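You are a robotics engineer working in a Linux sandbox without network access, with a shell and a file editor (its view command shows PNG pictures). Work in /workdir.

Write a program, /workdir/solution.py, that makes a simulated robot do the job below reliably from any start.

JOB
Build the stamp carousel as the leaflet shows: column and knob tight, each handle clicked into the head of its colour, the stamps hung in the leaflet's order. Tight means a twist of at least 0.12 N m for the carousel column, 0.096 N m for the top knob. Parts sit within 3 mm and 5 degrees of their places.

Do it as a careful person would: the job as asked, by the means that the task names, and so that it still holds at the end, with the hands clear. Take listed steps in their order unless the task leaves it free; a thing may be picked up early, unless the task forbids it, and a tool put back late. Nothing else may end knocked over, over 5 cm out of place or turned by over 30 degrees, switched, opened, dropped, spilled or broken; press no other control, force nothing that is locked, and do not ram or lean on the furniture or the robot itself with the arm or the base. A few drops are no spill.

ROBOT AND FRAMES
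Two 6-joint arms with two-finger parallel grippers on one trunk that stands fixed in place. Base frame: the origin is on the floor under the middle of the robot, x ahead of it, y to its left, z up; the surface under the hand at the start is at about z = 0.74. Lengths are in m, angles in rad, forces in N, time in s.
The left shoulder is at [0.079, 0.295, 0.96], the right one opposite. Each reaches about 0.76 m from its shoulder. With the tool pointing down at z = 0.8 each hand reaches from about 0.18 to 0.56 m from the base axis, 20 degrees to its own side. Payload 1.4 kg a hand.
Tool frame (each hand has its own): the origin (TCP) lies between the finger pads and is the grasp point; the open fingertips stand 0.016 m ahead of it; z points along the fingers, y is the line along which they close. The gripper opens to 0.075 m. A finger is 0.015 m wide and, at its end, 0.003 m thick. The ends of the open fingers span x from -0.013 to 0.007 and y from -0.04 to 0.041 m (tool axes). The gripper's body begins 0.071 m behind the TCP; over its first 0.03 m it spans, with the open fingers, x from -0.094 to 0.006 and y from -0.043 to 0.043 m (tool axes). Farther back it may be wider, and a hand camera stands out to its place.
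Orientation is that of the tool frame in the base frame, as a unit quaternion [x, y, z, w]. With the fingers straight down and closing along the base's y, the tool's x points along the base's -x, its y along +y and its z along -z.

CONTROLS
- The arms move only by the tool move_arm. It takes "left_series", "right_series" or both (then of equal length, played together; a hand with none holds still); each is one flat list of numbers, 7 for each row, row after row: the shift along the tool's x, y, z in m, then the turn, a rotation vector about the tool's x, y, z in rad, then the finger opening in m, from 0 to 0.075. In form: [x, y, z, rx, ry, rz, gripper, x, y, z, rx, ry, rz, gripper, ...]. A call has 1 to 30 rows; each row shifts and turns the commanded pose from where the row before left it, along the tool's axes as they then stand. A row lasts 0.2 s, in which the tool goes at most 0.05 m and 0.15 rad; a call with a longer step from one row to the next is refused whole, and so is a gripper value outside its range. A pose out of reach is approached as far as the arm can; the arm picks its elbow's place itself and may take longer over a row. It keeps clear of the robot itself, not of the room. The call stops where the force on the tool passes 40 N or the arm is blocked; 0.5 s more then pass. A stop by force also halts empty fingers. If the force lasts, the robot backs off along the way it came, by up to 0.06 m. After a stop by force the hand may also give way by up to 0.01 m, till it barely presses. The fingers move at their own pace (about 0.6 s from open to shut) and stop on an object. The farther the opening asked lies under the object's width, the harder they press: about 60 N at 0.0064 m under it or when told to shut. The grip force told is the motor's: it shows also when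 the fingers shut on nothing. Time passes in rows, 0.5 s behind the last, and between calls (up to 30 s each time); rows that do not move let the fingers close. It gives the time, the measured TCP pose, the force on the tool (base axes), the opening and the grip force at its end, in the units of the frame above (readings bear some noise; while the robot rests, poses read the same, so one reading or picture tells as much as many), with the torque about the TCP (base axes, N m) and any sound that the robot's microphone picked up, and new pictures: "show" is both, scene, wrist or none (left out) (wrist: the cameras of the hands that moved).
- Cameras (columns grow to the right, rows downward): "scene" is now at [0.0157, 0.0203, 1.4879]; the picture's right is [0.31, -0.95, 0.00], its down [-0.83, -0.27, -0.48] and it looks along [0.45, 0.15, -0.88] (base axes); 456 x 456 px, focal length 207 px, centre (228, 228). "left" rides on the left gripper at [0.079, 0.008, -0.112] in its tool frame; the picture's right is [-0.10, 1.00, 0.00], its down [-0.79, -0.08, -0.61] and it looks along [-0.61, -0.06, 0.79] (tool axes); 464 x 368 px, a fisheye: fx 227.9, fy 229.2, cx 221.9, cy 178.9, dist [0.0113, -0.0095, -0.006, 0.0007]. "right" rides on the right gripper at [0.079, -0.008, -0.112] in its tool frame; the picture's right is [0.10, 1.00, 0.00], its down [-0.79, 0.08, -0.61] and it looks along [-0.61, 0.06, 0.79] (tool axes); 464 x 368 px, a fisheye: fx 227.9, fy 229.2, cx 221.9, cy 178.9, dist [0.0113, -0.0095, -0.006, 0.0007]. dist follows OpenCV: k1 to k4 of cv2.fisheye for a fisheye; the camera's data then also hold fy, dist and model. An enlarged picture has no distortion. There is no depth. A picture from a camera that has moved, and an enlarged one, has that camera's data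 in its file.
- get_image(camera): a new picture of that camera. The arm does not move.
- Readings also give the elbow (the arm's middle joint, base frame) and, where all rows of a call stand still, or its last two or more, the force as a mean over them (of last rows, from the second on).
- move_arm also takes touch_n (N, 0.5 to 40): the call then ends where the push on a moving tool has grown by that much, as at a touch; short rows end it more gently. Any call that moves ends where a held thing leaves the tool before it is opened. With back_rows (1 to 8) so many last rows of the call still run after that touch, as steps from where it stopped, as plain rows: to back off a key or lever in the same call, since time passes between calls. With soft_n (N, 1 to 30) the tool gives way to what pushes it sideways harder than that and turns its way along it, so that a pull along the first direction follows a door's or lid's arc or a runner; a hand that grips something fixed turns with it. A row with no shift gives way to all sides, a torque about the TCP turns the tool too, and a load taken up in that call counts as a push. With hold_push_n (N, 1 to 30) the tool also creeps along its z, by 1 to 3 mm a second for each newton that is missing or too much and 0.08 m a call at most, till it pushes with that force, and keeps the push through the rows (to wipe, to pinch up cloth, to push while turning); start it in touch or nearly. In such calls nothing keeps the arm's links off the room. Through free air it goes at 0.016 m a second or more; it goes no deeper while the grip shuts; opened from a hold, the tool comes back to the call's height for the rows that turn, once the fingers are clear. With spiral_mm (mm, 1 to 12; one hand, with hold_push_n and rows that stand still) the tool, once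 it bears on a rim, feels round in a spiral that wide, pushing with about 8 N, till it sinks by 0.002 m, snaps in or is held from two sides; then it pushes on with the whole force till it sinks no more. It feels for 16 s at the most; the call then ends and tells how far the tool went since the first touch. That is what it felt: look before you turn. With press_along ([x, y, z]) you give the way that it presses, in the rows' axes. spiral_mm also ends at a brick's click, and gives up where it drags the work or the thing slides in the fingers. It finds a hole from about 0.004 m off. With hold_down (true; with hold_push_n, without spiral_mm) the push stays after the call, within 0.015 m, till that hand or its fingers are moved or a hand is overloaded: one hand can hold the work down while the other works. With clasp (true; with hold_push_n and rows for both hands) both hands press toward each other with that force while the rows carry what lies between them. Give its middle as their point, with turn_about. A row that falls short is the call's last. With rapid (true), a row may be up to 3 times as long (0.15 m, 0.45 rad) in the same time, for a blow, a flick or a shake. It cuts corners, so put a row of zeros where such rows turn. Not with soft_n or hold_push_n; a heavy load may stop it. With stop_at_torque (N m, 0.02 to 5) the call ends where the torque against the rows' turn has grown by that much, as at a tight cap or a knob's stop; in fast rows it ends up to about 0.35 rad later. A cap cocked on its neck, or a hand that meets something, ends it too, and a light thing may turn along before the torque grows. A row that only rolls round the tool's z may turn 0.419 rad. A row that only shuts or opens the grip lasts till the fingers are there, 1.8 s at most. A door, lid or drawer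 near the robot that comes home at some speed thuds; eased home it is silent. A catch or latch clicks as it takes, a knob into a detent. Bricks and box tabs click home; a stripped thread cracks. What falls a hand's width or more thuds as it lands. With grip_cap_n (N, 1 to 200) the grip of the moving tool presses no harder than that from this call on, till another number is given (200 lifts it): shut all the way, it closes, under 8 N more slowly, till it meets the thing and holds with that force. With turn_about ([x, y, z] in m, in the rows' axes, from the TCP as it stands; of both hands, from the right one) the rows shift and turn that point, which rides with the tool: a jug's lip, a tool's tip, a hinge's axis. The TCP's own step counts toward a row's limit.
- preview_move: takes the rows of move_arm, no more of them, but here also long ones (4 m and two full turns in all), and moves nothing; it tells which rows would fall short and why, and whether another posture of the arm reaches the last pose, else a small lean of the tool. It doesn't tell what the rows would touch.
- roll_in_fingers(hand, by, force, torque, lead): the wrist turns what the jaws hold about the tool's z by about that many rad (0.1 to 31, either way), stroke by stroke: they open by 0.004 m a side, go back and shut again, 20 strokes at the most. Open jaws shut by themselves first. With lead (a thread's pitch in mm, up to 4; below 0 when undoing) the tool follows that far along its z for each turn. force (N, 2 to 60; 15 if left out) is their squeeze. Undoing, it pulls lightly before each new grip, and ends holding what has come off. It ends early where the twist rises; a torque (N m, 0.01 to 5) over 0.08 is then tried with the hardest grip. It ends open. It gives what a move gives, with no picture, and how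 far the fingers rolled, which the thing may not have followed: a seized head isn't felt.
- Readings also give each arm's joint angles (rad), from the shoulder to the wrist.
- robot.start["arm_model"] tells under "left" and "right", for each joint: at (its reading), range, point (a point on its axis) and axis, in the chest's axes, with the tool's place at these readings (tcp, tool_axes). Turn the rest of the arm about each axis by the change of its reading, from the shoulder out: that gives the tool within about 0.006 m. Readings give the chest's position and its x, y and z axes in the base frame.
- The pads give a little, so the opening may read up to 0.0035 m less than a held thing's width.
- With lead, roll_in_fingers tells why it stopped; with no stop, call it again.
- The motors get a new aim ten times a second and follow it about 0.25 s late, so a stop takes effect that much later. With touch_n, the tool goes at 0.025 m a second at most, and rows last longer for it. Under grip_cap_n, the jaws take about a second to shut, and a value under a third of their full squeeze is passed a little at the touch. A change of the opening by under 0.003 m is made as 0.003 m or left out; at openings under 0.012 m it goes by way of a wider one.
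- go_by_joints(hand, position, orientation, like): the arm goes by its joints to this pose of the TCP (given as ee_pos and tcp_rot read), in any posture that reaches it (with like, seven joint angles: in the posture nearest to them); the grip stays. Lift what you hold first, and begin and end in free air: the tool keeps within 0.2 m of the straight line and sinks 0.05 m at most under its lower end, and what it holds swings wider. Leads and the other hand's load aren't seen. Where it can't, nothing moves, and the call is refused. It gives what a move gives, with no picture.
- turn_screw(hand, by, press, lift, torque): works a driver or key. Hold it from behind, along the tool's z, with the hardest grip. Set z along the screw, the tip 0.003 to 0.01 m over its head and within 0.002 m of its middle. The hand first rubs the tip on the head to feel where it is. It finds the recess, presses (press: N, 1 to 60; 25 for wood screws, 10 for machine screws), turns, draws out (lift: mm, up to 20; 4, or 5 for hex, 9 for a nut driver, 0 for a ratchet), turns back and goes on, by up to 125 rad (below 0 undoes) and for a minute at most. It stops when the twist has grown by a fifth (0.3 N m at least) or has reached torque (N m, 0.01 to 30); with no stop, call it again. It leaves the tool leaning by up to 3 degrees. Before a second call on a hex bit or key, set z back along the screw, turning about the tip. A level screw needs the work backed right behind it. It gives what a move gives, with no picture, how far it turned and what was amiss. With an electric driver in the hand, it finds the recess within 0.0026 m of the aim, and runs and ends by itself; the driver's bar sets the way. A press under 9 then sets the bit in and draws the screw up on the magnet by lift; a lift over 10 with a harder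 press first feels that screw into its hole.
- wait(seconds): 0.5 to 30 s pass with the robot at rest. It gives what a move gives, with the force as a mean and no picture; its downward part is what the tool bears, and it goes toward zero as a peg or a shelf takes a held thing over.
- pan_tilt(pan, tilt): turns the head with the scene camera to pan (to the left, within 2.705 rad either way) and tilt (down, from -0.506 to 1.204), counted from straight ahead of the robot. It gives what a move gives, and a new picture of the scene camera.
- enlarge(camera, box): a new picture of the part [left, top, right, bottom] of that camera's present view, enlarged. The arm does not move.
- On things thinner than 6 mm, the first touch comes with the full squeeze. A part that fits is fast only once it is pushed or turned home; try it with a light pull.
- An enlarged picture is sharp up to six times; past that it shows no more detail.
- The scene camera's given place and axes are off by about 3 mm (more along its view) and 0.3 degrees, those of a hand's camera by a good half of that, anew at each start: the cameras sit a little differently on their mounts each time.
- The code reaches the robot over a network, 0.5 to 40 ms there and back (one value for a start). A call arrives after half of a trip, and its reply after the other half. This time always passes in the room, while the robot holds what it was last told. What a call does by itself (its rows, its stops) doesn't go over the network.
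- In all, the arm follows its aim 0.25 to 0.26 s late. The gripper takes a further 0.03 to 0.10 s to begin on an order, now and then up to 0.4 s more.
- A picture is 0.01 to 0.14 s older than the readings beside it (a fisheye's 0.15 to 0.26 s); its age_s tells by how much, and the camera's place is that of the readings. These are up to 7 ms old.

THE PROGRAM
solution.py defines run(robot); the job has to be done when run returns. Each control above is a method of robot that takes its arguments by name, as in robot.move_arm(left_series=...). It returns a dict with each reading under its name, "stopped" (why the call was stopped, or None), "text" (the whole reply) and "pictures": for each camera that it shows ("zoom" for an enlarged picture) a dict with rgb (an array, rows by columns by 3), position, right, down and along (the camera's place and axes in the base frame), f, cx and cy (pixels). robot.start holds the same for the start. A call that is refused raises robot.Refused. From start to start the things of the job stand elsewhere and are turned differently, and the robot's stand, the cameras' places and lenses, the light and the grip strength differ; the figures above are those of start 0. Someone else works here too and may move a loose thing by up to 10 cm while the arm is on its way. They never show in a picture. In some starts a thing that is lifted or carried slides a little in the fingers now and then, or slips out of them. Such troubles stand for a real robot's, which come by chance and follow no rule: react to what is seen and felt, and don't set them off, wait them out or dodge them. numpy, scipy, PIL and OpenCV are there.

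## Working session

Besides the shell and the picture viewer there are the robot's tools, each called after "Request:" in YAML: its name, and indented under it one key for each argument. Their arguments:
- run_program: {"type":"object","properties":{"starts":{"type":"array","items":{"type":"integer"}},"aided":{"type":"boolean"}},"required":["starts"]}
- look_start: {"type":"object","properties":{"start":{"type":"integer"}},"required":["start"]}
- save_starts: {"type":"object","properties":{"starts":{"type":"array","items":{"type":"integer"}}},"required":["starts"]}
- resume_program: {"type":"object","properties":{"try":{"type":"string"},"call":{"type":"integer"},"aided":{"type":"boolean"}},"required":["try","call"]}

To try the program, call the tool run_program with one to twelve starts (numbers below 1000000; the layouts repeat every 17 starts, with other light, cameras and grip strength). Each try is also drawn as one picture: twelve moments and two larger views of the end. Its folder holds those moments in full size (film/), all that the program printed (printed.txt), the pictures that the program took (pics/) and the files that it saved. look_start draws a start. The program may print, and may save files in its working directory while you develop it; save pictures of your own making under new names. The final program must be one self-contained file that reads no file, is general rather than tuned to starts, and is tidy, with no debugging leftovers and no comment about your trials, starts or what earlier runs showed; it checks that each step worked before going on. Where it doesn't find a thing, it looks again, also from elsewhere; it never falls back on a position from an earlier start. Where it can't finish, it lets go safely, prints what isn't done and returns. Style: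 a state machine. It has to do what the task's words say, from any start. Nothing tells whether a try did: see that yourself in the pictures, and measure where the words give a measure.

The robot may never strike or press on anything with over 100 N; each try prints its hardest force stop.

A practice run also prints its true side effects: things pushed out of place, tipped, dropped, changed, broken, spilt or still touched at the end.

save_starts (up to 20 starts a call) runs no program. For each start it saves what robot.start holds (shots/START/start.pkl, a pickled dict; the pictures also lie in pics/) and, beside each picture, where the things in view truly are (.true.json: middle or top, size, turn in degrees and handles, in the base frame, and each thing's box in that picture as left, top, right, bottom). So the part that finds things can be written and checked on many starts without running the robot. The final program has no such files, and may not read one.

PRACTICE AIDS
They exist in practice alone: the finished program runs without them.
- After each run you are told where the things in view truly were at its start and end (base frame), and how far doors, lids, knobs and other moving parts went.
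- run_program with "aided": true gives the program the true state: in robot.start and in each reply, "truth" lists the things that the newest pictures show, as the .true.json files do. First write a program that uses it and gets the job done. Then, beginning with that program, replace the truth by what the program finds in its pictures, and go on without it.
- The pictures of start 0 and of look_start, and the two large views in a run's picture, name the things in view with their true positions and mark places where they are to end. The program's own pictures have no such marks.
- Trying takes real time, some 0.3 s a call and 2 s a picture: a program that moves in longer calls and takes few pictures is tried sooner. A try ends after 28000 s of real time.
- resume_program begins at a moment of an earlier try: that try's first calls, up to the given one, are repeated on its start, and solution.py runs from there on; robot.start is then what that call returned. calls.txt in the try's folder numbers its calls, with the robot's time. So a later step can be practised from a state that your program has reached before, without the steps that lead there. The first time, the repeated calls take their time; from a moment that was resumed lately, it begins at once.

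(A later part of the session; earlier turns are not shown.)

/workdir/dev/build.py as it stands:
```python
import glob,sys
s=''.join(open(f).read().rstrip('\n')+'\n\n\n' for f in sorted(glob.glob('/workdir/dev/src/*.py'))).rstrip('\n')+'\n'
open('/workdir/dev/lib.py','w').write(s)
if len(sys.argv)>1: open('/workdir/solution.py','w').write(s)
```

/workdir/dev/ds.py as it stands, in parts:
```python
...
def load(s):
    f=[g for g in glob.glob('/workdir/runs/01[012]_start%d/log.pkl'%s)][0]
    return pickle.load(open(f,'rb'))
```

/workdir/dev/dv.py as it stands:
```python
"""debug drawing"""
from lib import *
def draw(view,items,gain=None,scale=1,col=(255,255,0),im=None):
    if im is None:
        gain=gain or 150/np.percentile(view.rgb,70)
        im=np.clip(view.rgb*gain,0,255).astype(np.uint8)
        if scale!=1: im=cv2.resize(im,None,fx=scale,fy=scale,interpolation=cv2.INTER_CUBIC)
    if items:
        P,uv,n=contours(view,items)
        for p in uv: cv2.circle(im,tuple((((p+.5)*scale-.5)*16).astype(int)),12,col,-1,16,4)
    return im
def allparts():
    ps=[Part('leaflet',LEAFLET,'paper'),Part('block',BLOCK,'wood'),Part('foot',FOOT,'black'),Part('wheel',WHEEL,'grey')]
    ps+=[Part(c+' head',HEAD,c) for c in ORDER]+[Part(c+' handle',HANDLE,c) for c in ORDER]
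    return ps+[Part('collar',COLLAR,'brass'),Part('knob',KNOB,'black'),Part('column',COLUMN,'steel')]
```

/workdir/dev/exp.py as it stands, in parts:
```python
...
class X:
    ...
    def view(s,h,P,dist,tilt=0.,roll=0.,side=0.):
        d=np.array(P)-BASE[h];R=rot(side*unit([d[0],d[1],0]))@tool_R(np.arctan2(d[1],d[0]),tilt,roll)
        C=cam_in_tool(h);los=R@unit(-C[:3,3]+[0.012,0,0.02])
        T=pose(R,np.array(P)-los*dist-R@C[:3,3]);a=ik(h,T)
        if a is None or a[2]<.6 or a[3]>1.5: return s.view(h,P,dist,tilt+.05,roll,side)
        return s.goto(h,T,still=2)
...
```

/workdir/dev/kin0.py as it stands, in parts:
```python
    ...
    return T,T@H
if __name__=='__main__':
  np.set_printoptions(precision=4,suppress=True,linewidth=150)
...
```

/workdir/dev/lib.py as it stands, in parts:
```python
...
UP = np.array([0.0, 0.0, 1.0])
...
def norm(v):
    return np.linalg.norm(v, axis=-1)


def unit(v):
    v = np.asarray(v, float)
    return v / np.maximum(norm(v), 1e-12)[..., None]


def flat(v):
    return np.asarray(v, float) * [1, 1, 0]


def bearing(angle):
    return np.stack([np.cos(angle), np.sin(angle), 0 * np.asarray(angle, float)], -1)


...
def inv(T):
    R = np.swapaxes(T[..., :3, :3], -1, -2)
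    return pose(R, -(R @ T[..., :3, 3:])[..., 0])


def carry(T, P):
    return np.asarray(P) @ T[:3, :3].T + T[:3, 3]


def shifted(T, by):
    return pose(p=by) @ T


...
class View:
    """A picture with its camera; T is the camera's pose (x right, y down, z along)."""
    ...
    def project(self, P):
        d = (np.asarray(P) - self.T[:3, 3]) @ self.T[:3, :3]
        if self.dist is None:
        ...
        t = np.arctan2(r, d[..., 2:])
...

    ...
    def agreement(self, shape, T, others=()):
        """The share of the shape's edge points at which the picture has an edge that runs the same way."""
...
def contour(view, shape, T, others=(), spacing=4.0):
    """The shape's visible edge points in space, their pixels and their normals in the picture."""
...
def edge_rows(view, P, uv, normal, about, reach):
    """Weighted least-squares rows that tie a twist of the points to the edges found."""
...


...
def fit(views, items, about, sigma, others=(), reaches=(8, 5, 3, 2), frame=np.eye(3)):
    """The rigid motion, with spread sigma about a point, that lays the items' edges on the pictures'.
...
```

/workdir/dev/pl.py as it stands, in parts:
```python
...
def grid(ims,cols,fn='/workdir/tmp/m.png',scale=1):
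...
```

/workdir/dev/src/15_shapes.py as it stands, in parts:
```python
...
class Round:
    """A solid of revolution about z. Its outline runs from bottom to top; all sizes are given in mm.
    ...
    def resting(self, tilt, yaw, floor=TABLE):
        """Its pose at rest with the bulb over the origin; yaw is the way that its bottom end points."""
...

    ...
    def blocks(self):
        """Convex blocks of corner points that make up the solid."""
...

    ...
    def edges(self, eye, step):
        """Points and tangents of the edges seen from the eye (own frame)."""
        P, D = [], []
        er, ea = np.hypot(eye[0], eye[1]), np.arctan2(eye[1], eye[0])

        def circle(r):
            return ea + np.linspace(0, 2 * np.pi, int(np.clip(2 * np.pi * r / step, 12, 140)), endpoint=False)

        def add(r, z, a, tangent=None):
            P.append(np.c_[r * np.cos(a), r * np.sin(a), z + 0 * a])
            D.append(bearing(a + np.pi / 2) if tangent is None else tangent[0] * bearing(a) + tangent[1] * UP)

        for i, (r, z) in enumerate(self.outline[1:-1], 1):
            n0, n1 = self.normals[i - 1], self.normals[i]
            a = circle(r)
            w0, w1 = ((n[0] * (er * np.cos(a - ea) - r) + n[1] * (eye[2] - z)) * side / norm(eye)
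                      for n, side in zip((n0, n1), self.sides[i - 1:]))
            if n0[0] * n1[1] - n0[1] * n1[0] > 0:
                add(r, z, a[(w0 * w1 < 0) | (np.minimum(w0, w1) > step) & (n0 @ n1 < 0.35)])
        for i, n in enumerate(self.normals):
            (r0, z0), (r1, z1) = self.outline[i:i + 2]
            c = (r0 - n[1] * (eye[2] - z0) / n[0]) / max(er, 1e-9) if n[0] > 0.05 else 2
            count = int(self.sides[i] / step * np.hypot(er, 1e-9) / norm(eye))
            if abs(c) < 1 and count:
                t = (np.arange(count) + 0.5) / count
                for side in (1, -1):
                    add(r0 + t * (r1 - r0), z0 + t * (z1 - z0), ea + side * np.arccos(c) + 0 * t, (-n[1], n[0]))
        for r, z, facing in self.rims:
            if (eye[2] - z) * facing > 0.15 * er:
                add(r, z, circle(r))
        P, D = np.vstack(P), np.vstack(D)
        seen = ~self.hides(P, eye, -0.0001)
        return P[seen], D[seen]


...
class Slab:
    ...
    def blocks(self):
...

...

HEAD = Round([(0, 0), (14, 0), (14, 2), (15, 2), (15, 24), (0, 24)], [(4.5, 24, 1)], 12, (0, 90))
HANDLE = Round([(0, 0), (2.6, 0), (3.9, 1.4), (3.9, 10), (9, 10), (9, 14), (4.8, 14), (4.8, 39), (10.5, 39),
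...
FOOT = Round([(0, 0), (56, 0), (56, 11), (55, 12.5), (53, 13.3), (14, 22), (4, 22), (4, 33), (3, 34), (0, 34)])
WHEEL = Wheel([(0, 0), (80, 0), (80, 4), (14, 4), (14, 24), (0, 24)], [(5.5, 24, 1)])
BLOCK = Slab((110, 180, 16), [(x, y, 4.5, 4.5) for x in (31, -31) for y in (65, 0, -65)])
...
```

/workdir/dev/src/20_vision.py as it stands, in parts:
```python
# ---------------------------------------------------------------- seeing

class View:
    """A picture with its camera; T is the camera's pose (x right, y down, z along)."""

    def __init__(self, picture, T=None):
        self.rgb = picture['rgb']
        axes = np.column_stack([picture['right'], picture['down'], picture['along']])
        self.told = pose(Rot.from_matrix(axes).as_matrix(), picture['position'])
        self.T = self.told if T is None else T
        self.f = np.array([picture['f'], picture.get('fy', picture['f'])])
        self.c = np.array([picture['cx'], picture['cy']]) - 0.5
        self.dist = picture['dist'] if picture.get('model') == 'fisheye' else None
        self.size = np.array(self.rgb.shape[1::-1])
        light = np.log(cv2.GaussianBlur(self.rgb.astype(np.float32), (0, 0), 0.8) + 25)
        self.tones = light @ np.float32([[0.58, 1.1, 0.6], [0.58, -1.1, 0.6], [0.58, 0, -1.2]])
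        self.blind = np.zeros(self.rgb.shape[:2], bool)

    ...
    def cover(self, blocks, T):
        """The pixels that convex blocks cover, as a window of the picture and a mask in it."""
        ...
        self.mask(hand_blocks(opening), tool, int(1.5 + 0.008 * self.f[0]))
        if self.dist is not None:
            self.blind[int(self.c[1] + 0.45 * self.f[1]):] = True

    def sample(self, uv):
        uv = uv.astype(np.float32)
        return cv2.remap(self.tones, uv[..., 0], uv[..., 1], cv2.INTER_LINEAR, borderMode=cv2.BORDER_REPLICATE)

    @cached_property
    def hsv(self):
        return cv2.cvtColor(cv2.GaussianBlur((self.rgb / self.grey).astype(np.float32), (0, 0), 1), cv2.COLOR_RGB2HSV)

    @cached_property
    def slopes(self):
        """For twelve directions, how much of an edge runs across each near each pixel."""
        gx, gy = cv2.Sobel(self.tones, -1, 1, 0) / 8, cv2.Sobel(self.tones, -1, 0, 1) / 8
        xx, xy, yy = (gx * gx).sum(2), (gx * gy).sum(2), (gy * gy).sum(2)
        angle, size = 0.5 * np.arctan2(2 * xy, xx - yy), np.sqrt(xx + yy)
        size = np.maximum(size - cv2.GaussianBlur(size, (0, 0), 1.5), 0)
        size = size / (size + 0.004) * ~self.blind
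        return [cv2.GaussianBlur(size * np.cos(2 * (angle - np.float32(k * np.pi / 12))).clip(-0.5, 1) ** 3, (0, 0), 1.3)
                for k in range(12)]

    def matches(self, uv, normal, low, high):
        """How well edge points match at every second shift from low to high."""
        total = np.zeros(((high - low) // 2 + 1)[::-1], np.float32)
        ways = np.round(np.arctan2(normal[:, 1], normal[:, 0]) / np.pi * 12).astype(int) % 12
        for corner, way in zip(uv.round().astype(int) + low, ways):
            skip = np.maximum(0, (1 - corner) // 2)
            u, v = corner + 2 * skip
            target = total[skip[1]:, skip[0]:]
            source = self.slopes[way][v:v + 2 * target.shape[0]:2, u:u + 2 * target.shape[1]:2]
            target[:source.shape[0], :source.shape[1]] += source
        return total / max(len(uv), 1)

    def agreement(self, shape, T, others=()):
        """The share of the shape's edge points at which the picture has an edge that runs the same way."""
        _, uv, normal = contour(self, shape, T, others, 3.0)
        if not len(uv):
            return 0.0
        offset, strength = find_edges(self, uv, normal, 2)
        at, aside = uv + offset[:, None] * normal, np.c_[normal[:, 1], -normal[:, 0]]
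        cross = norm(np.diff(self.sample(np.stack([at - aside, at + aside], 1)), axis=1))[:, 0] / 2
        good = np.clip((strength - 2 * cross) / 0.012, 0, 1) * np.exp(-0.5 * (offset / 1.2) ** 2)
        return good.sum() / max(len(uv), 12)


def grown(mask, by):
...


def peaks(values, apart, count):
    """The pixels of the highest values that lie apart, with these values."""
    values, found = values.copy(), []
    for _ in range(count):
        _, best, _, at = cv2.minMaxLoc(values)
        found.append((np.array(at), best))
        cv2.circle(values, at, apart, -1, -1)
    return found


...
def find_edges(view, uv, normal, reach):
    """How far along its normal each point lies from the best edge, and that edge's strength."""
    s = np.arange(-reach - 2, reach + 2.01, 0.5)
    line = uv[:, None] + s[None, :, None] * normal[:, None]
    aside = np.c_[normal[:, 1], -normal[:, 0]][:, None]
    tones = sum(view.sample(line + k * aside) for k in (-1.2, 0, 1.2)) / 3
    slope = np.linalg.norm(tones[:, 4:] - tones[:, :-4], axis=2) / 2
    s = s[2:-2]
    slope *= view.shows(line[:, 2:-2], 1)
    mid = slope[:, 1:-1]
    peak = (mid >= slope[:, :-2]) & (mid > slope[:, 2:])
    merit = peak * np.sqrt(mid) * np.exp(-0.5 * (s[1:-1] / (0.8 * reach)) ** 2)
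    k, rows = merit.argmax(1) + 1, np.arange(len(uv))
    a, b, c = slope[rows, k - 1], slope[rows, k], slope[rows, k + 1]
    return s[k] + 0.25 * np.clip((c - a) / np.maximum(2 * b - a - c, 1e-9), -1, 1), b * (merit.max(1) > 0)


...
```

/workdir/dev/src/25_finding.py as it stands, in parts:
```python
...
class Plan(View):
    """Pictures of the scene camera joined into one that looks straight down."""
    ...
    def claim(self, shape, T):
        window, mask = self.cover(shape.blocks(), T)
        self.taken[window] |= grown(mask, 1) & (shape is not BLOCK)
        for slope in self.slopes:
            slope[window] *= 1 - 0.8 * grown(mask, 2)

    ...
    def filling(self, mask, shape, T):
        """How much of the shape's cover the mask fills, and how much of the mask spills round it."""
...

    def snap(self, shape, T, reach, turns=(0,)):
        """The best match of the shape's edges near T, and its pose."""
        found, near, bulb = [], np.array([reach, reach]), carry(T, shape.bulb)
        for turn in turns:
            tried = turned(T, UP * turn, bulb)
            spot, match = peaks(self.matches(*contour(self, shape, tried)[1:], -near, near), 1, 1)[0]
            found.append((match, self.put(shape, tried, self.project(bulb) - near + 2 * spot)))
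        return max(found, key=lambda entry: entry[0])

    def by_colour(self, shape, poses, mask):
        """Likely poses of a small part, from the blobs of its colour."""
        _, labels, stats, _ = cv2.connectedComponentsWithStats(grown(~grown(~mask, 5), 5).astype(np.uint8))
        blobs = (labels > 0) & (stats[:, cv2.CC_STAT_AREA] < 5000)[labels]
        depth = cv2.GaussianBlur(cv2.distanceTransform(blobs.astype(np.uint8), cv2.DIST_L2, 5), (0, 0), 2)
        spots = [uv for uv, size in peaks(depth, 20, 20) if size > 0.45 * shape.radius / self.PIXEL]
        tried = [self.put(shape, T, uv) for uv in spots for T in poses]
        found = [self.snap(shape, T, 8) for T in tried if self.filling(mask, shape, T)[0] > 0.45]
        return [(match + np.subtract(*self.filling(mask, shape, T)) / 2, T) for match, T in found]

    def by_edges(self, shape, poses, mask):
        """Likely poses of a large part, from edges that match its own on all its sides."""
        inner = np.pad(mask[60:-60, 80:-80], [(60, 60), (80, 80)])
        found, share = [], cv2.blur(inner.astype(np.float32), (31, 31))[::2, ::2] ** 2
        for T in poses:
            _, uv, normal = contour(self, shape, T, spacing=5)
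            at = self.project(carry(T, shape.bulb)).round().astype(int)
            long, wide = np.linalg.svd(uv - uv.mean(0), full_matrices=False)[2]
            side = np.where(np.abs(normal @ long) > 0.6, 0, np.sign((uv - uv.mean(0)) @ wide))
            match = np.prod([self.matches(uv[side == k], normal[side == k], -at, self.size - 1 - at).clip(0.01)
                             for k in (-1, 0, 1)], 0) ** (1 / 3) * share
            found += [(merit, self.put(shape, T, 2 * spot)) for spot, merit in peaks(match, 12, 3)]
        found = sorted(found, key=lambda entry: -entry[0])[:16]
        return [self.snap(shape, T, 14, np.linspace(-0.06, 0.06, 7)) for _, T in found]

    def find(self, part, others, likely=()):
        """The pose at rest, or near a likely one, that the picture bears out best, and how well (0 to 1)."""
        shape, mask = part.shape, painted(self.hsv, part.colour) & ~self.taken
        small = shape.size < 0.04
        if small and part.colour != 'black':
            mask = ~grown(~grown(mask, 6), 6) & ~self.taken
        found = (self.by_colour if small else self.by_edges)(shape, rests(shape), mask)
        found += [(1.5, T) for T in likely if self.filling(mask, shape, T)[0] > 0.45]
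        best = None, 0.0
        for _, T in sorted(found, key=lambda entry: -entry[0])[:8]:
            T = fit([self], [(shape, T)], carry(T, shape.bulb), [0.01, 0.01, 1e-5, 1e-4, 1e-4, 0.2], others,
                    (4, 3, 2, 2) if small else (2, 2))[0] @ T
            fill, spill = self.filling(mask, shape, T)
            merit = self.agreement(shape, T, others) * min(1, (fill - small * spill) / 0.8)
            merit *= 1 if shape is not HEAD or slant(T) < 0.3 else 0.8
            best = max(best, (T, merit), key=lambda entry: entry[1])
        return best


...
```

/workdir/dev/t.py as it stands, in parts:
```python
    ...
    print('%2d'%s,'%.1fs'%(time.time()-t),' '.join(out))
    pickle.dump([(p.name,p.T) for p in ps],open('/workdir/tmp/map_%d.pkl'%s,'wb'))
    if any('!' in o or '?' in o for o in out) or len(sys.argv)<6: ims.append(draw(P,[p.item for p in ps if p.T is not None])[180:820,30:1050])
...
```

View /workdir/tmp/m2.png

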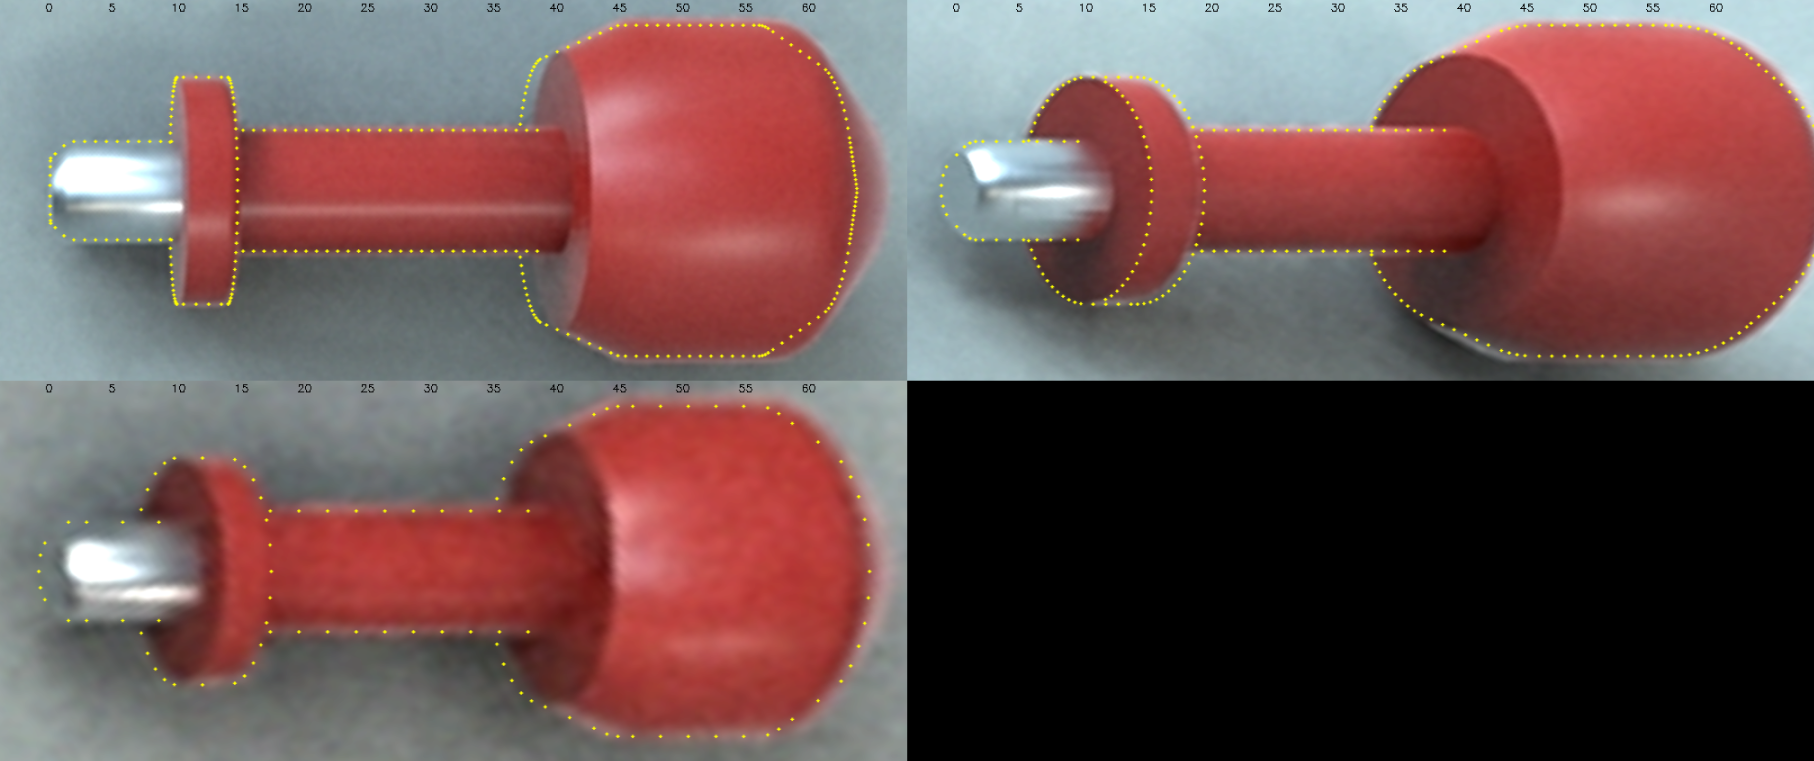

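View /workdir/tmp/m.png

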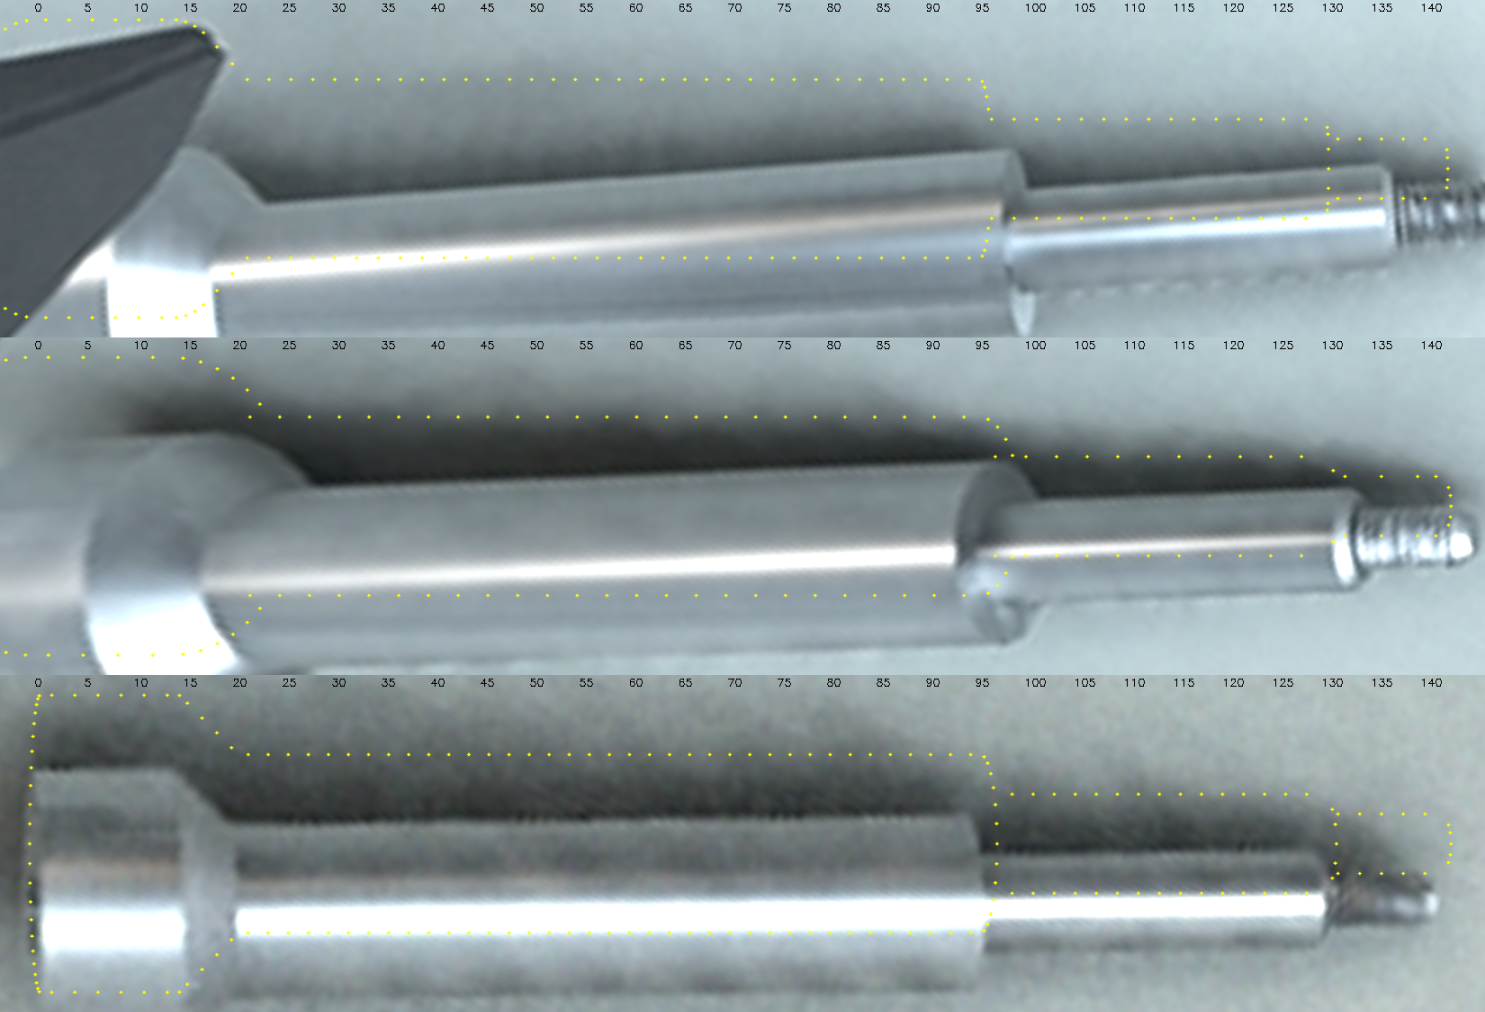

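```bash
cd /workdir/dev; cat > shapefit.py <<'E'
from dv import *; from ds import *
import sys
np.set_printoptions(precision=2,suppress=True,linewidth=170)
def refine(sh,cases,fixed,sigma,its=4,reach=3):
    """cases: [views,T,others]; fixed: list of groups of (vertex,coord) tied together"""
    out=sh.outline*1000;rims=sh.rims*[1000,1000,1]
    for it in range(its):
        n=len(out);H=np.zeros((2*n,2*n));b=np.zeros(2*n);ag=[]
        for c in cases:
            views,T,others=c;about=carry(T,sh.bulb)
            T=c[1]=fit(views,[(sh,T)],about,sigma,others,(4,3,2,2))[0]@T
            rows=[]
            for v in views:
                P,uv,nm=contour(v,sh,T,others,2.5)
                if len(P)<5: continue
                J,off,w=edge_rows(v,P,uv,nm,about,reach)
                Q=carry(inv(T),P);rz=np.c_[np.hypot(Q[:,0],Q[:,1]),Q[:,2]];st=np.diff(sh.outline,axis=0)
                o=rz[:,None]-sh.outline[:-1];t=np.clip((o*st).sum(-1)/sh.sides**2,0,1);d=norm(o-st*t[...,None]);k=d.argmin(1);i=np.arange(len(k));t=t[i,k];on=d[i,k]<1e-4
                g=J[:,:3]@T[:3,:3];gr=(g*unit(flat(Q))).sum(1)*on/1000;gz=g[:,2]*on/1000
                S=np.zeros((len(P),2*n))
                for kk,ww in ((k,1-t),(k+1,t)): S[i,2*kk]+=ww*gr;S[i,2*kk+1]+=ww*gz
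                rows.append((J,S,off,w/(1+(off/1.2)**2)**2))
                ag.append(v.agreement(sh,T,others))
            if not rows: continue
            J,S,off,w=(np.concatenate(x) for x in zip(*rows))
            A=J.T@(w[:,None]*J)+np.diag(1/np.square(sigma));B=J.T@(w[:,None]*S)
            H+=S.T@(w[:,None]*S)-B.T@np.linalg.solve(A,B);b+=S.T@(w*off)-B.T@np.linalg.solve(A,J.T@(w*off))
        # tie equal neighbours
        G=[]
        for co in (0,1):
            g=None
            for i in range(n):
                if i and abs(out[i,co]-out[i-1,co])<1e-6: g[2*i+co]=1
                else: g=np.zeros(2*n);g[2*i+co]=1;G.append(g)
        G=np.array([g for g in G if not g[0] and not g[2*n-2] and not any(g[2*i+c] for i,c in fixed)]).T
        x=np.linalg.solve(G.T@H@G+np.eye(G.shape[1])*8,G.T@b);out=out+1.3*(G@x).reshape(-1,2)
        rims=np.array([(r,out[-1,1] if f>0 else z,f) for r,z,f in rims])
        sh=type(sh)(out,rims,sh.bulb[2]*1000,np.degrees(sh.tilts));print('agree %.3f'%np.mean(ag))
    print([tuple(np.round(o,1).tolist()) for o in out])
if __name__=='__main__':
    name=sys.argv[1];cases=[]
    for s in range(17):
        L=load(s);V=[View(p) for p in L if p['tag']=='map'];M=dict(pickle.load(open('/workdir/tmp/map_%d.pkl'%s,'rb')))
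        ps=allparts()
        for p in ps: p.T=M[p.name]
        for p in ps:
            if p.name.endswith(name):
                v=max(V,key=lambda v:-np.abs(v.project(p.place)-228).max());v.rgb=None
                o=[q.item for q in ps if q is not p and norm(q.place-p.place)<.15]
                if v.agreement(*p.item,o)>.55: cases.append([[v],p.T,o]);sh=p.shape
    print(len(cases));refine(sh,cases,[(3,1)] if name=='handle' else [(0,1)],[.01,.01,1e-5,1e-4,1e-4,.2],its=5)
E
for n in handle head knob collar foot column; do echo $n; OMP_NUM_THREADS=1 python3 shapefit.py $n | tr '\n' ' '; echo; done
```

```text
handle
98 agree 0.694 agree 0.767 agree 0.770 agree 0.771 agree 0.771 [(0.0, 0.6), (2.5, 0.6), (3.6, 1.7), (3.6, 10.0), (8.3, 10.0), (8.3, 13.7), (4.8, 13.7), (4.8, 39.9), (10.4, 39.9), (12.7, 45.7), (12.7, 57.3), (8.5, 61.3), (0.0, 64.8)] 
head
102 agree 0.861 agree 0.884 agree 0.884 agree 0.885 agree 0.885 [(0.0, 0.0), (13.9, 0.0), (13.9, 1.6), (14.8, 1.6), (14.8, 23.1), (0.0, 23.1)] 
knob
17 agree 0.816 agree 0.874 agree 0.876 agree 0.879 agree 0.880 [(0.0, 0.0), (9.5, 0.0), (9.5, 14.2), (13.8, 14.2), (14.4, 15.2), (14.4, 26.2), (14.2, 26.6), (12.5, 28.0), (0.0, 28.0)] 
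collar
17 agree 0.857 agree 0.913 agree 0.911 agree 0.912 agree 0.911 [(0.0, 0.0), (11.6, 0.0), (11.6, 10.4), (0.0, 10.4)] 
foot
16 agree 0.799 agree 0.916 agree 0.924 agree 0.923 agree 0.924 [(0.0, 0.0), (55.4, 0.0), (55.4, 11.2), (54.6, 12.7), (53.0, 13.3), (14.0, 22.0), (4.1, 22.0), (4.1, 31.4), (3.1, 34.0), (0.0, 34.0)] 
column
13 agree 0.678 agree 0.683 agree 0.689 agree 0.688 agree 0.688 [(0.0, 0.0), (14.6, 0.0), (14.6, 14.1), (9.0, 20.2), (9.0, 94.7), (5.0, 94.7), (5.0, 129.0), (4.7, 129.9), (2.5, 129.9), (2.5, 141.0), (1.6, 141.3), (0.0, 141.3)] 
```

```bash
cd /workdir/dev; python3 - <<'E'
s=open('src/20_vision.py').read()
s=s.replace('''        light = np.log(cv2.GaussianBlur(self.rgb.astype(np.float32), (0, 0), 0.8) + 25)
        self.tones = light @ np.float32([[0.58, 1.1, 0.6], [0.58, -1.1, 0.6], [0.58, 0, -1.2]])
''','''        self.light = cv2.GaussianBlur((self.rgb.astype(np.float32) + 25) ** GAMMA, (0, 0), 0.8)
''')
s=s.replace('''class View:
    """A picture with its camera; T is the camera's pose (x right, y down, z along)."""
''','''class View:
    """A picture with its camera; T is the camera's pose (x right, y down, z along)."""

    CONTRAST = np.float32([[0.58, 1.1, 0.6], [0.58, -1.1, 0.6], [0.58, 0, -1.2]]) / GAMMA
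''')
s=s.replace("# ---------------------------------------------------------------- seeing\n","# ---------------------------------------------------------------- seeing\n\nimport os;GAMMA = float(os.environ.get('G',1))\n\n")
s=s.replace("cv2.remap(self.tones,","cv2.remap(self.light,")
s=s.replace("        gx, gy = cv2.Sobel(self.tones, -1, 1, 0) / 8, cv2.Sobel(self.tones, -1, 0, 1) / 8\n","        tones = (np.log(self.light) @ self.CONTRAST).astype(np.float32)\n        gx, gy = cv2.Sobel(tones, -1, 1, 0) / 8, cv2.Sobel(tones, -1, 0, 1) / 8\n")
s=s.replace("cross = norm(np.diff(self.sample(np.stack([at - aside, at + aside], 1)), axis=1))[:, 0] / 2","cross = norm(np.diff(np.log(self.sample(np.stack([at - aside, at + aside], 1))), axis=1) @ self.CONTRAST)[:, 0] / 2")
s=s.replace('''    tones = sum(view.sample(line + k * aside) for k in (-1.2, 0, 1.2)) / 3
''','''    light = sum(view.sample(line + k * aside) for k in (-1.2, 0, 1.2))
    tones = light / light.mean(1, keepdims=True) @ view.CONTRAST
''')
open('src/20_vision.py','w').write(s)
E
python3 build.py; for g in 1 1.6 2.2; do for n in head collar foot; do echo -n "$g $n "; G=$g OMP_NUM_THREADS=1 python3 shapefit.py $n | tail -2| tr '\n' ' '; echo; done; done
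```

```text
1 head agree 0.902 [(0.0, 0.0), (14.0, 0.0), (14.0, 1.5), (14.8, 1.5), (14.8, 23.4), (0.0, 23.4)] 
1 collar agree 0.941 [(0.0, 0.0), (11.8, 0.0), (11.8, 11.0), (0.0, 11.0)] 
1 foot agree 0.915 [(0.0, 0.0), (55.4, 0.0), (55.4, 11.6), (54.8, 12.7), (53.0, 13.3), (14.0, 22.0), (3.9, 22.0), (3.9, 31.7), (3.0, 34.0), (0.0, 34.0)] 
1.6 head agree 0.900 [(0.0, 0.0), (14.1, 0.0), (14.1, 1.5), (14.9, 1.5), (14.9, 23.5), (0.0, 23.5)] 
1.6 collar agree 0.944 [(0.0, 0.0), (11.8, 0.0), (11.8, 11.1), (0.0, 11.1)] 
1.6 foot agree 0.912 [(0.0, 0.0), (55.4, 0.0), (55.4, 11.7), (54.9, 12.7), (53.0, 13.3), (14.0, 22.0), (3.8, 22.0), (3.8, 31.8), (3.0, 34.0), (0.0, 34.0)] 
2.2 head agree 0.898 [(0.0, 0.0), (14.2, 0.0), (14.2, 1.3), (14.9, 1.3), (14.9, 23.5), (0.0, 23.5)] 
2.2 collar agree 0.943 [(0.0, 0.0), (11.9, 0.0), (11.9, 11.2), (0.0, 11.2)] 
2.2 foot agree 0.908 [(0.0, 0.0), (55.4, 0.0), (55.4, 11.7), (54.9, 12.7), (53.0, 13.3), (14.0, 22.0), (3.8, 22.0), (3.8, 31.9), (3.0, 34.0), (0.0, 34.0)] 
```

```bash
cd /workdir/dev; sed -i "s/^import os;GAMMA = .*/GAMMA = 1.5/" src/20_vision.py; python3 - <<'E'
s=open('src/15_shapes.py').read()
i=s.index('HEAD = Round');j=s.index('WHEEL = Wheel')
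s=s[:i]+'''HEAD = Round([(0, 0), (14, 0), (14, 1.5), (15, 1.5), (15, 23.7), (0, 23.7)], [(4.5, 23.7, 1)], 12, (0, 90))
HANDLE = Round([(0, 0), (2.6, 0), (3.8, 1.4), (3.8, 10), (8.7, 10), (8.7, 14), (5, 14), (5, 40), (10.7, 40),
                (13.1, 46), (13.1, 57.3), (9, 61.6), (0, 65)], (), 51.5, (83.1,))
COLUMN = Round([(0, 0), (15, 0), (15, 14), (9, 20), (9, 95), (5, 95), (5, 129.3), (4.4, 130), (2.7, 130), (2.7, 141),
                (1.9, 142), (0, 142)], [(4.5, 0, -1)], 60, (94.2,))
KNOB = Round([(0, 0), (9.6, 0), (9.6, 14), (14, 14), (14.7, 15.2), (14.7, 26.3), (12.7, 28), (0, 28)], (), 18)
COLLAR = Round([(0, 0), (11.9, 0), (11.9, 11), (0, 11)], [(5.5, 11, 1), (5.5, 0, -1)], 5.5)
FOOT = Round([(0, 0), (55.5, 0), (55.5, 11.7), (54.8, 12.7), (53, 13.3), (14, 22), (3.9, 22), (3.9, 32), (3, 34), (0, 34)])
'''+s[j:]
open('src/15_shapes.py','w').write(s)
s=open('src/25_finding.py').read()
s=s.replace('''        return [(match + np.subtract(*self.filling(mask, shape, T)) / 2, T) for match, T in found]
''','''        return [(match + np.subtract(*self.filling(mask, shape, T)) / 2, T) for match, T in found]
''')
s=s.replace('''        found = sorted(found, key=lambda entry: -entry[0])[:16]
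        return [self.snap(shape, T, 14, np.linspace(-0.06, 0.06, 7)) for _, T in found]''','''        return found''')
s=s.replace('''        for _, T in sorted(found, key=lambda entry: -entry[0])[:8]:
''','''        for _, T in sorted(found, key=lambda entry: -entry[0])[:6 if small else 14]:
            T = self.snap(shape, T, 4 if small else 14, np.linspace(-0.06, 0.06, 7) * (2 if small else 1))[1]
''')
s=s.replace("merit = self.agreement(shape, T, others) * min","merit = (self.agreement(shape, T, others) + 2 * self.snap(shape, T, 0)[0]) / 1.8 * min")
open('src/25_finding.py','w').write(s)
E
python3 build.py;  OMP_NUM_THREADS=1 python3 t.py $(seq 0 16); for n in handle knob column; do echo -n "$n ";  OMP_NUM_THREADS=1 python3 shapefit.py $n | tail -2| tr '\n' ' '; echo; done
cat > t2.py <<'E'
from dv import *; from ds import *; from pl import *
import sys
ims=[]
for s in range(17):
    L=load(s); P=Plan([View(p) for p in L if p['tag'] in('wide','map','leaflet')]); M=dict(pickle.load(open('/workdir/tmp/map_%d.pkl'%s,'rb')))
    c=[t['centre'] for t in L[0]['truth'] if 'column' in t['name']][0]
    u,v=P.project(c).astype(int)
    im=draw(P,[(COLUMN,M['column'])],scale=1.4)
    ims.append(im[int((v-85)*1.4):int((v+85)*1.4),int((u-85)*1.4):int((u+85)*1.4)])
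grid(ims,6)
E
python3 t2.py
```

```text
 0 7.0s 103 105 112 97 88 96 107 98 96 103 82 83 81 82 74 75 110 67 58
 1 7.0s 103 104 114 93 97 104 86 94 100 100 84 79 99 70 63 73 109 105 78
 2 8.1s 91 112 117 98 98 100 104 102 105 97 97 97 88 76 78 77 110 106 77
 3 8.7s 85 90 104 89 102 110 100 102 98 97 80 83 82 72 92 68 110 101 62
 4 8.6s 99 105 112 93 100 109 109 97 89 101 76 83 79 72 91 73 103 100 74
 5 8.0s 102 104 116 97 100 108 96 99 101 98 73 96 83 75 75 70 110 104 66
 6 7.3s 84 104 111 96 98 93 111 101 102 100 89 82 63 71 77 87 111 107 61
 7 7.3s 90 115 116 97 97 103 111 95 109 103 101 80 82 71 79 86 110 100 63
 8 7.4s 99 110 116 95 101 103 94 104 103 94 80 86 81 76 71 73 108 103 64
 9 7.3s 95 101 109 88 97 99 108 97 100 100 84 78 80 74 86 74 106 99 62
10 6.3s 91 115 116 100 96 86 101 100 109 100 78 77 86 68 95 75 105 98 65
11 6.3s 87 103 113 92 96 79 108 97 90 99 75 91 98 73 91 65 106 91 60
12 7.4s 102 108 114 97 99 87 97 99 98 101 70 85 94 91 94 72 107 102 76
13 7.6s 88 115 117 97 107 98 105 93 99 97 100 83 84 74 96 73 110 107 55
14 7.6s 84 96 106 88 103 107 108 100 97 97 79 81 84 81 73 66 109 106 60!
15 7.2s 99 110 114 91 98 109 108 86 84 89 77 79 85 63 80 93 111 105 73
16 6.6s 102 105 114 94 103 100 104 96 87 95 77 77 81 72 70 71 109 100 62
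[1.1 0.7 0.1 0.8 0.1 0.2 0.2 0.2 0.2 0.2 0.2 0.2 0.2 0.2 0.2 0.2 0.1 0.1
 1.3]
handle agree 0.762 [(0.0, 0.6), (3.1, 0.6), (3.6, 1.9), (3.6, 10.0), (8.6, 10.0), (8.6, 13.6), (4.8, 13.6), (4.8, 40.0), (10.6, 40.0), (12.9, 45.8), (12.9, 57.5), (7.9, 62.0), (0.0, 64.8)] 
knob agree 0.880 [(0.0, 0.0), (9.6, 0.0), (9.6, 14.3), (13.6, 14.3), (14.6, 15.4), (14.6, 26.5), (12.7, 28.0), (0.0, 28.0)] 
column agree 0.684 [(0.0, 0.0), (14.7, 0.0), (14.7, 14.0), (9.0, 19.8), (9.0, 94.6), (5.0, 94.6), (5.0, 129.0), (4.9, 129.7), (2.4, 129.7), (2.4, 140.8), (1.2, 141.4), (0.0, 141.4)] 
```

View /workdir/tmp/m.png

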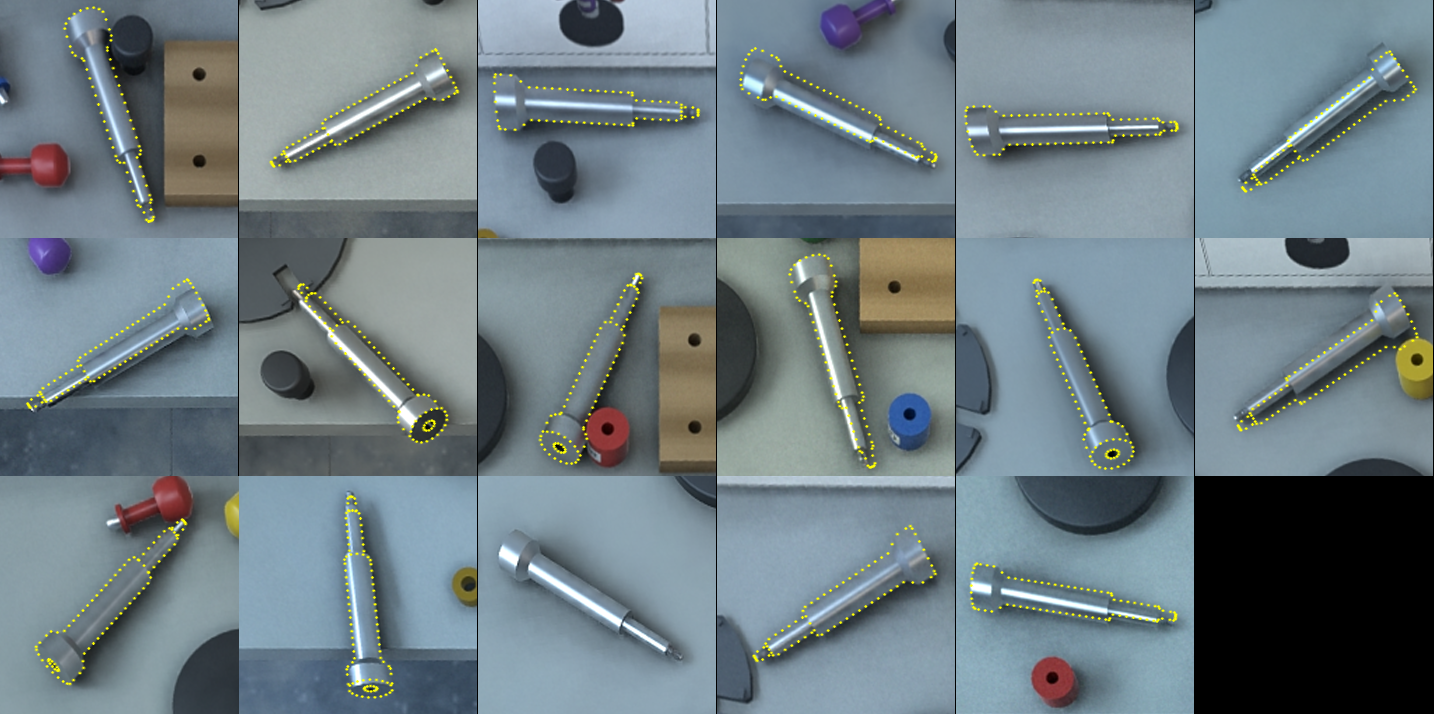

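```bash
cd /workdir/dev; python3 - <<'E'
s=open('src/15_shapes.py').read()
s=s.replace('''        def add(r, z, a, tangent=None):
            P.append(np.c_[r * np.cos(a), r * np.sin(a), z + 0 * a])
            D.append(bearing(a + np.pi / 2) if tangent is None else tangent[0] * bearing(a) + tangent[1] * UP)
''','''        def add(r, z, a, out, upright=False):
            P.append(np.c_[r * np.cos(a), r * np.sin(a), z + 0 * a])
            along = out[0] * UP - out[1] * bearing(a) if upright else bearing(a + np.pi / 2)
            D.append(along * np.sign((np.cross(along, out[0] * bearing(a) + out[1] * UP) * (eye - P[-1])).sum(1))[:, None])
''')
s=s.replace("& (n0 @ n1 < 0.35)])","& (n0 @ n1 < 0.35)], n0 + n1)").replace("+ 0 * t, (-n[1], n[0]))","+ 0 * t, n, True)").replace("add(r, z, circle(r))","add(r, z, circle(r), (-1, 0))")
s=s.replace('''"""Points and tangents of the edges seen from the eye (own frame)."""''','''"""Points and tangents of the edges seen from the eye (own frame); the solid lies to their right."""''')
open('src/15_shapes.py','w').write(s)
s=open('src/20_vision.py').read()
i=s.index('    @cached_property\n    def slopes');j=s.index('    def agreement')
s=s[:i]+'''    @cached_property
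    def slopes(self):
        """For twelve directions, how much of an edge runs across each, and how much the light rises along it."""
        tones = np.log(self.light) @ self.CONTRAST
        gx, gy = cv2.Sobel(tones, -1, 1, 0) / 8, cv2.Sobel(tones, -1, 0, 1) / 8
        xx, xy, yy = (gx * gx).sum(2), (gx * gy).sum(2), (gy * gy).sum(2)
        angle, size = 0.5 * np.arctan2(2 * xy, xx - yy), np.sqrt(xx + yy)
        size = np.maximum(size - cv2.GaussianBlur(size, (0, 0), 1.5), 0)
        size = size / (size + 0.004) * ~self.blind
        maps = []
        for way in np.arange(12, dtype=np.float32) * np.pi / 12:
            edge = size * np.cos(2 * (angle - way)).clip(-0.5, 1) ** 3
            rise = edge.clip(0) * np.sign(gx[..., 0] * np.cos(way) + gy[..., 0] * np.sin(way))
            maps.append([cv2.GaussianBlur(layer, (0, 0), 1.3) for layer in (edge, rise)])
        return np.array(maps)

    def matches(self, uv, normal, low, high, bright=False):
        """How well edge points match at every second shift from low to high; a bright thing has shade round it."""
        total = np.zeros(((high - low) // 2 + 1)[::-1], np.float32)
        ways = np.round(np.arctan2(normal[:, 1], normal[:, 0]) / np.pi * 12).astype(int) % 24
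        for corner, way in zip(uv.round().astype(int) + low, ways):
            skip = np.maximum(0, (1 - corner) // 2)
            u, v = corner + 2 * skip
            target = total[skip[1]:, skip[0]:]
            edge, rise = self.slopes[way % 12, :, v:v + 2 * target.shape[0]:2, u:u + 2 * target.shape[1]:2]
            target[:edge.shape[0], :edge.shape[1]] += edge + (0.7 if way >= 12 else -0.7) * rise if bright else edge
        return total / max(len(uv), 1)

'''+s[j:]
open('src/20_vision.py','w').write(s)
s=open('src/25_finding.py').read()
s=s.replace("[1:], -near, near), 1, 1)","[1:], -near, near, shape is COLUMN), 1, 1)").replace("self.size - 1 - at).clip","self.size - 1 - at, shape is COLUMN).clip")
s=s.replace('''        for slope in self.slopes:
            slope[window] *= 1 - 0.8 * grown(mask, 2)''','''        self.slopes[(..., *window)] *= 1 - 0.8 * grown(mask, 2)''')
s=s.replace("(self.agreement(shape, T, others) + 2 * self.snap(shape, T, 0)[0]) / 1.8","(self.agreement(shape, T, others) + 2 * self.snap(shape, T, 0)[0]) / 2.2")
open('src/25_finding.py','w').write(s)
s=open('src/15_shapes.py').read()
s=s.replace("[(0, 0), (2.6, 0), (3.8, 1.4), (3.8, 10), (8.7, 10), (8.7, 14), (5, 14), (5, 40), (10.7, 40),\n                (13.1, 46), (13.1, 57.3), (9, 61.6), (0, 65)]","[(0, 0), (2.6, 0), (3.8, 1.4), (3.8, 10), (8.7, 10), (8.7, 13.8), (4.9, 13.8), (4.9, 40), (10.7, 40),\n                (13, 46), (13, 57.5), (8.2, 62), (0, 64.8)]")
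open('src/15_shapes.py','w').write(s)
E
python3 build.py; python3 -c "
from dv import *; from ds import *
v=View(load(1)[1]);T=shifted(COLUMN.resting(1.64,0.4),[.33,-.28,0]);P,uv,n=contour(v,COLUMN,T);w,m=v.cover(COLUMN.blocks(),T);q=(uv+3*n).round().astype(int)-[w[1].start,w[0].start];print('inside frac',m[q[:,1],q[:,0]].mean())"
 OMP_NUM_THREADS=1 python3 t.py $(seq 0 16)|cut -c1-9,60-; python3 t2.py
```

```text
inside frac 0.0
 0 11.4s  55 64
 1 11.2s  86 67
 2 12.7s  86 77
 3 12.6s  82 53
 4 12.8s  82 61
 5 12.4s  85 55
 6 11.3s  87 55
 7 10.1s  82 62
 8 10.2s  84 64
 9 11.7s  81 61
10 8.9s 780 67
11 11.8s  74 70
12 13.2s  83 70
13 13.0s  87 56!
14 12.4s  87 52!
15 11.6s  86 71
16 11.8s  82 47
[1.7 1.  4 0.3 0.1 0.2
 3.6]
```

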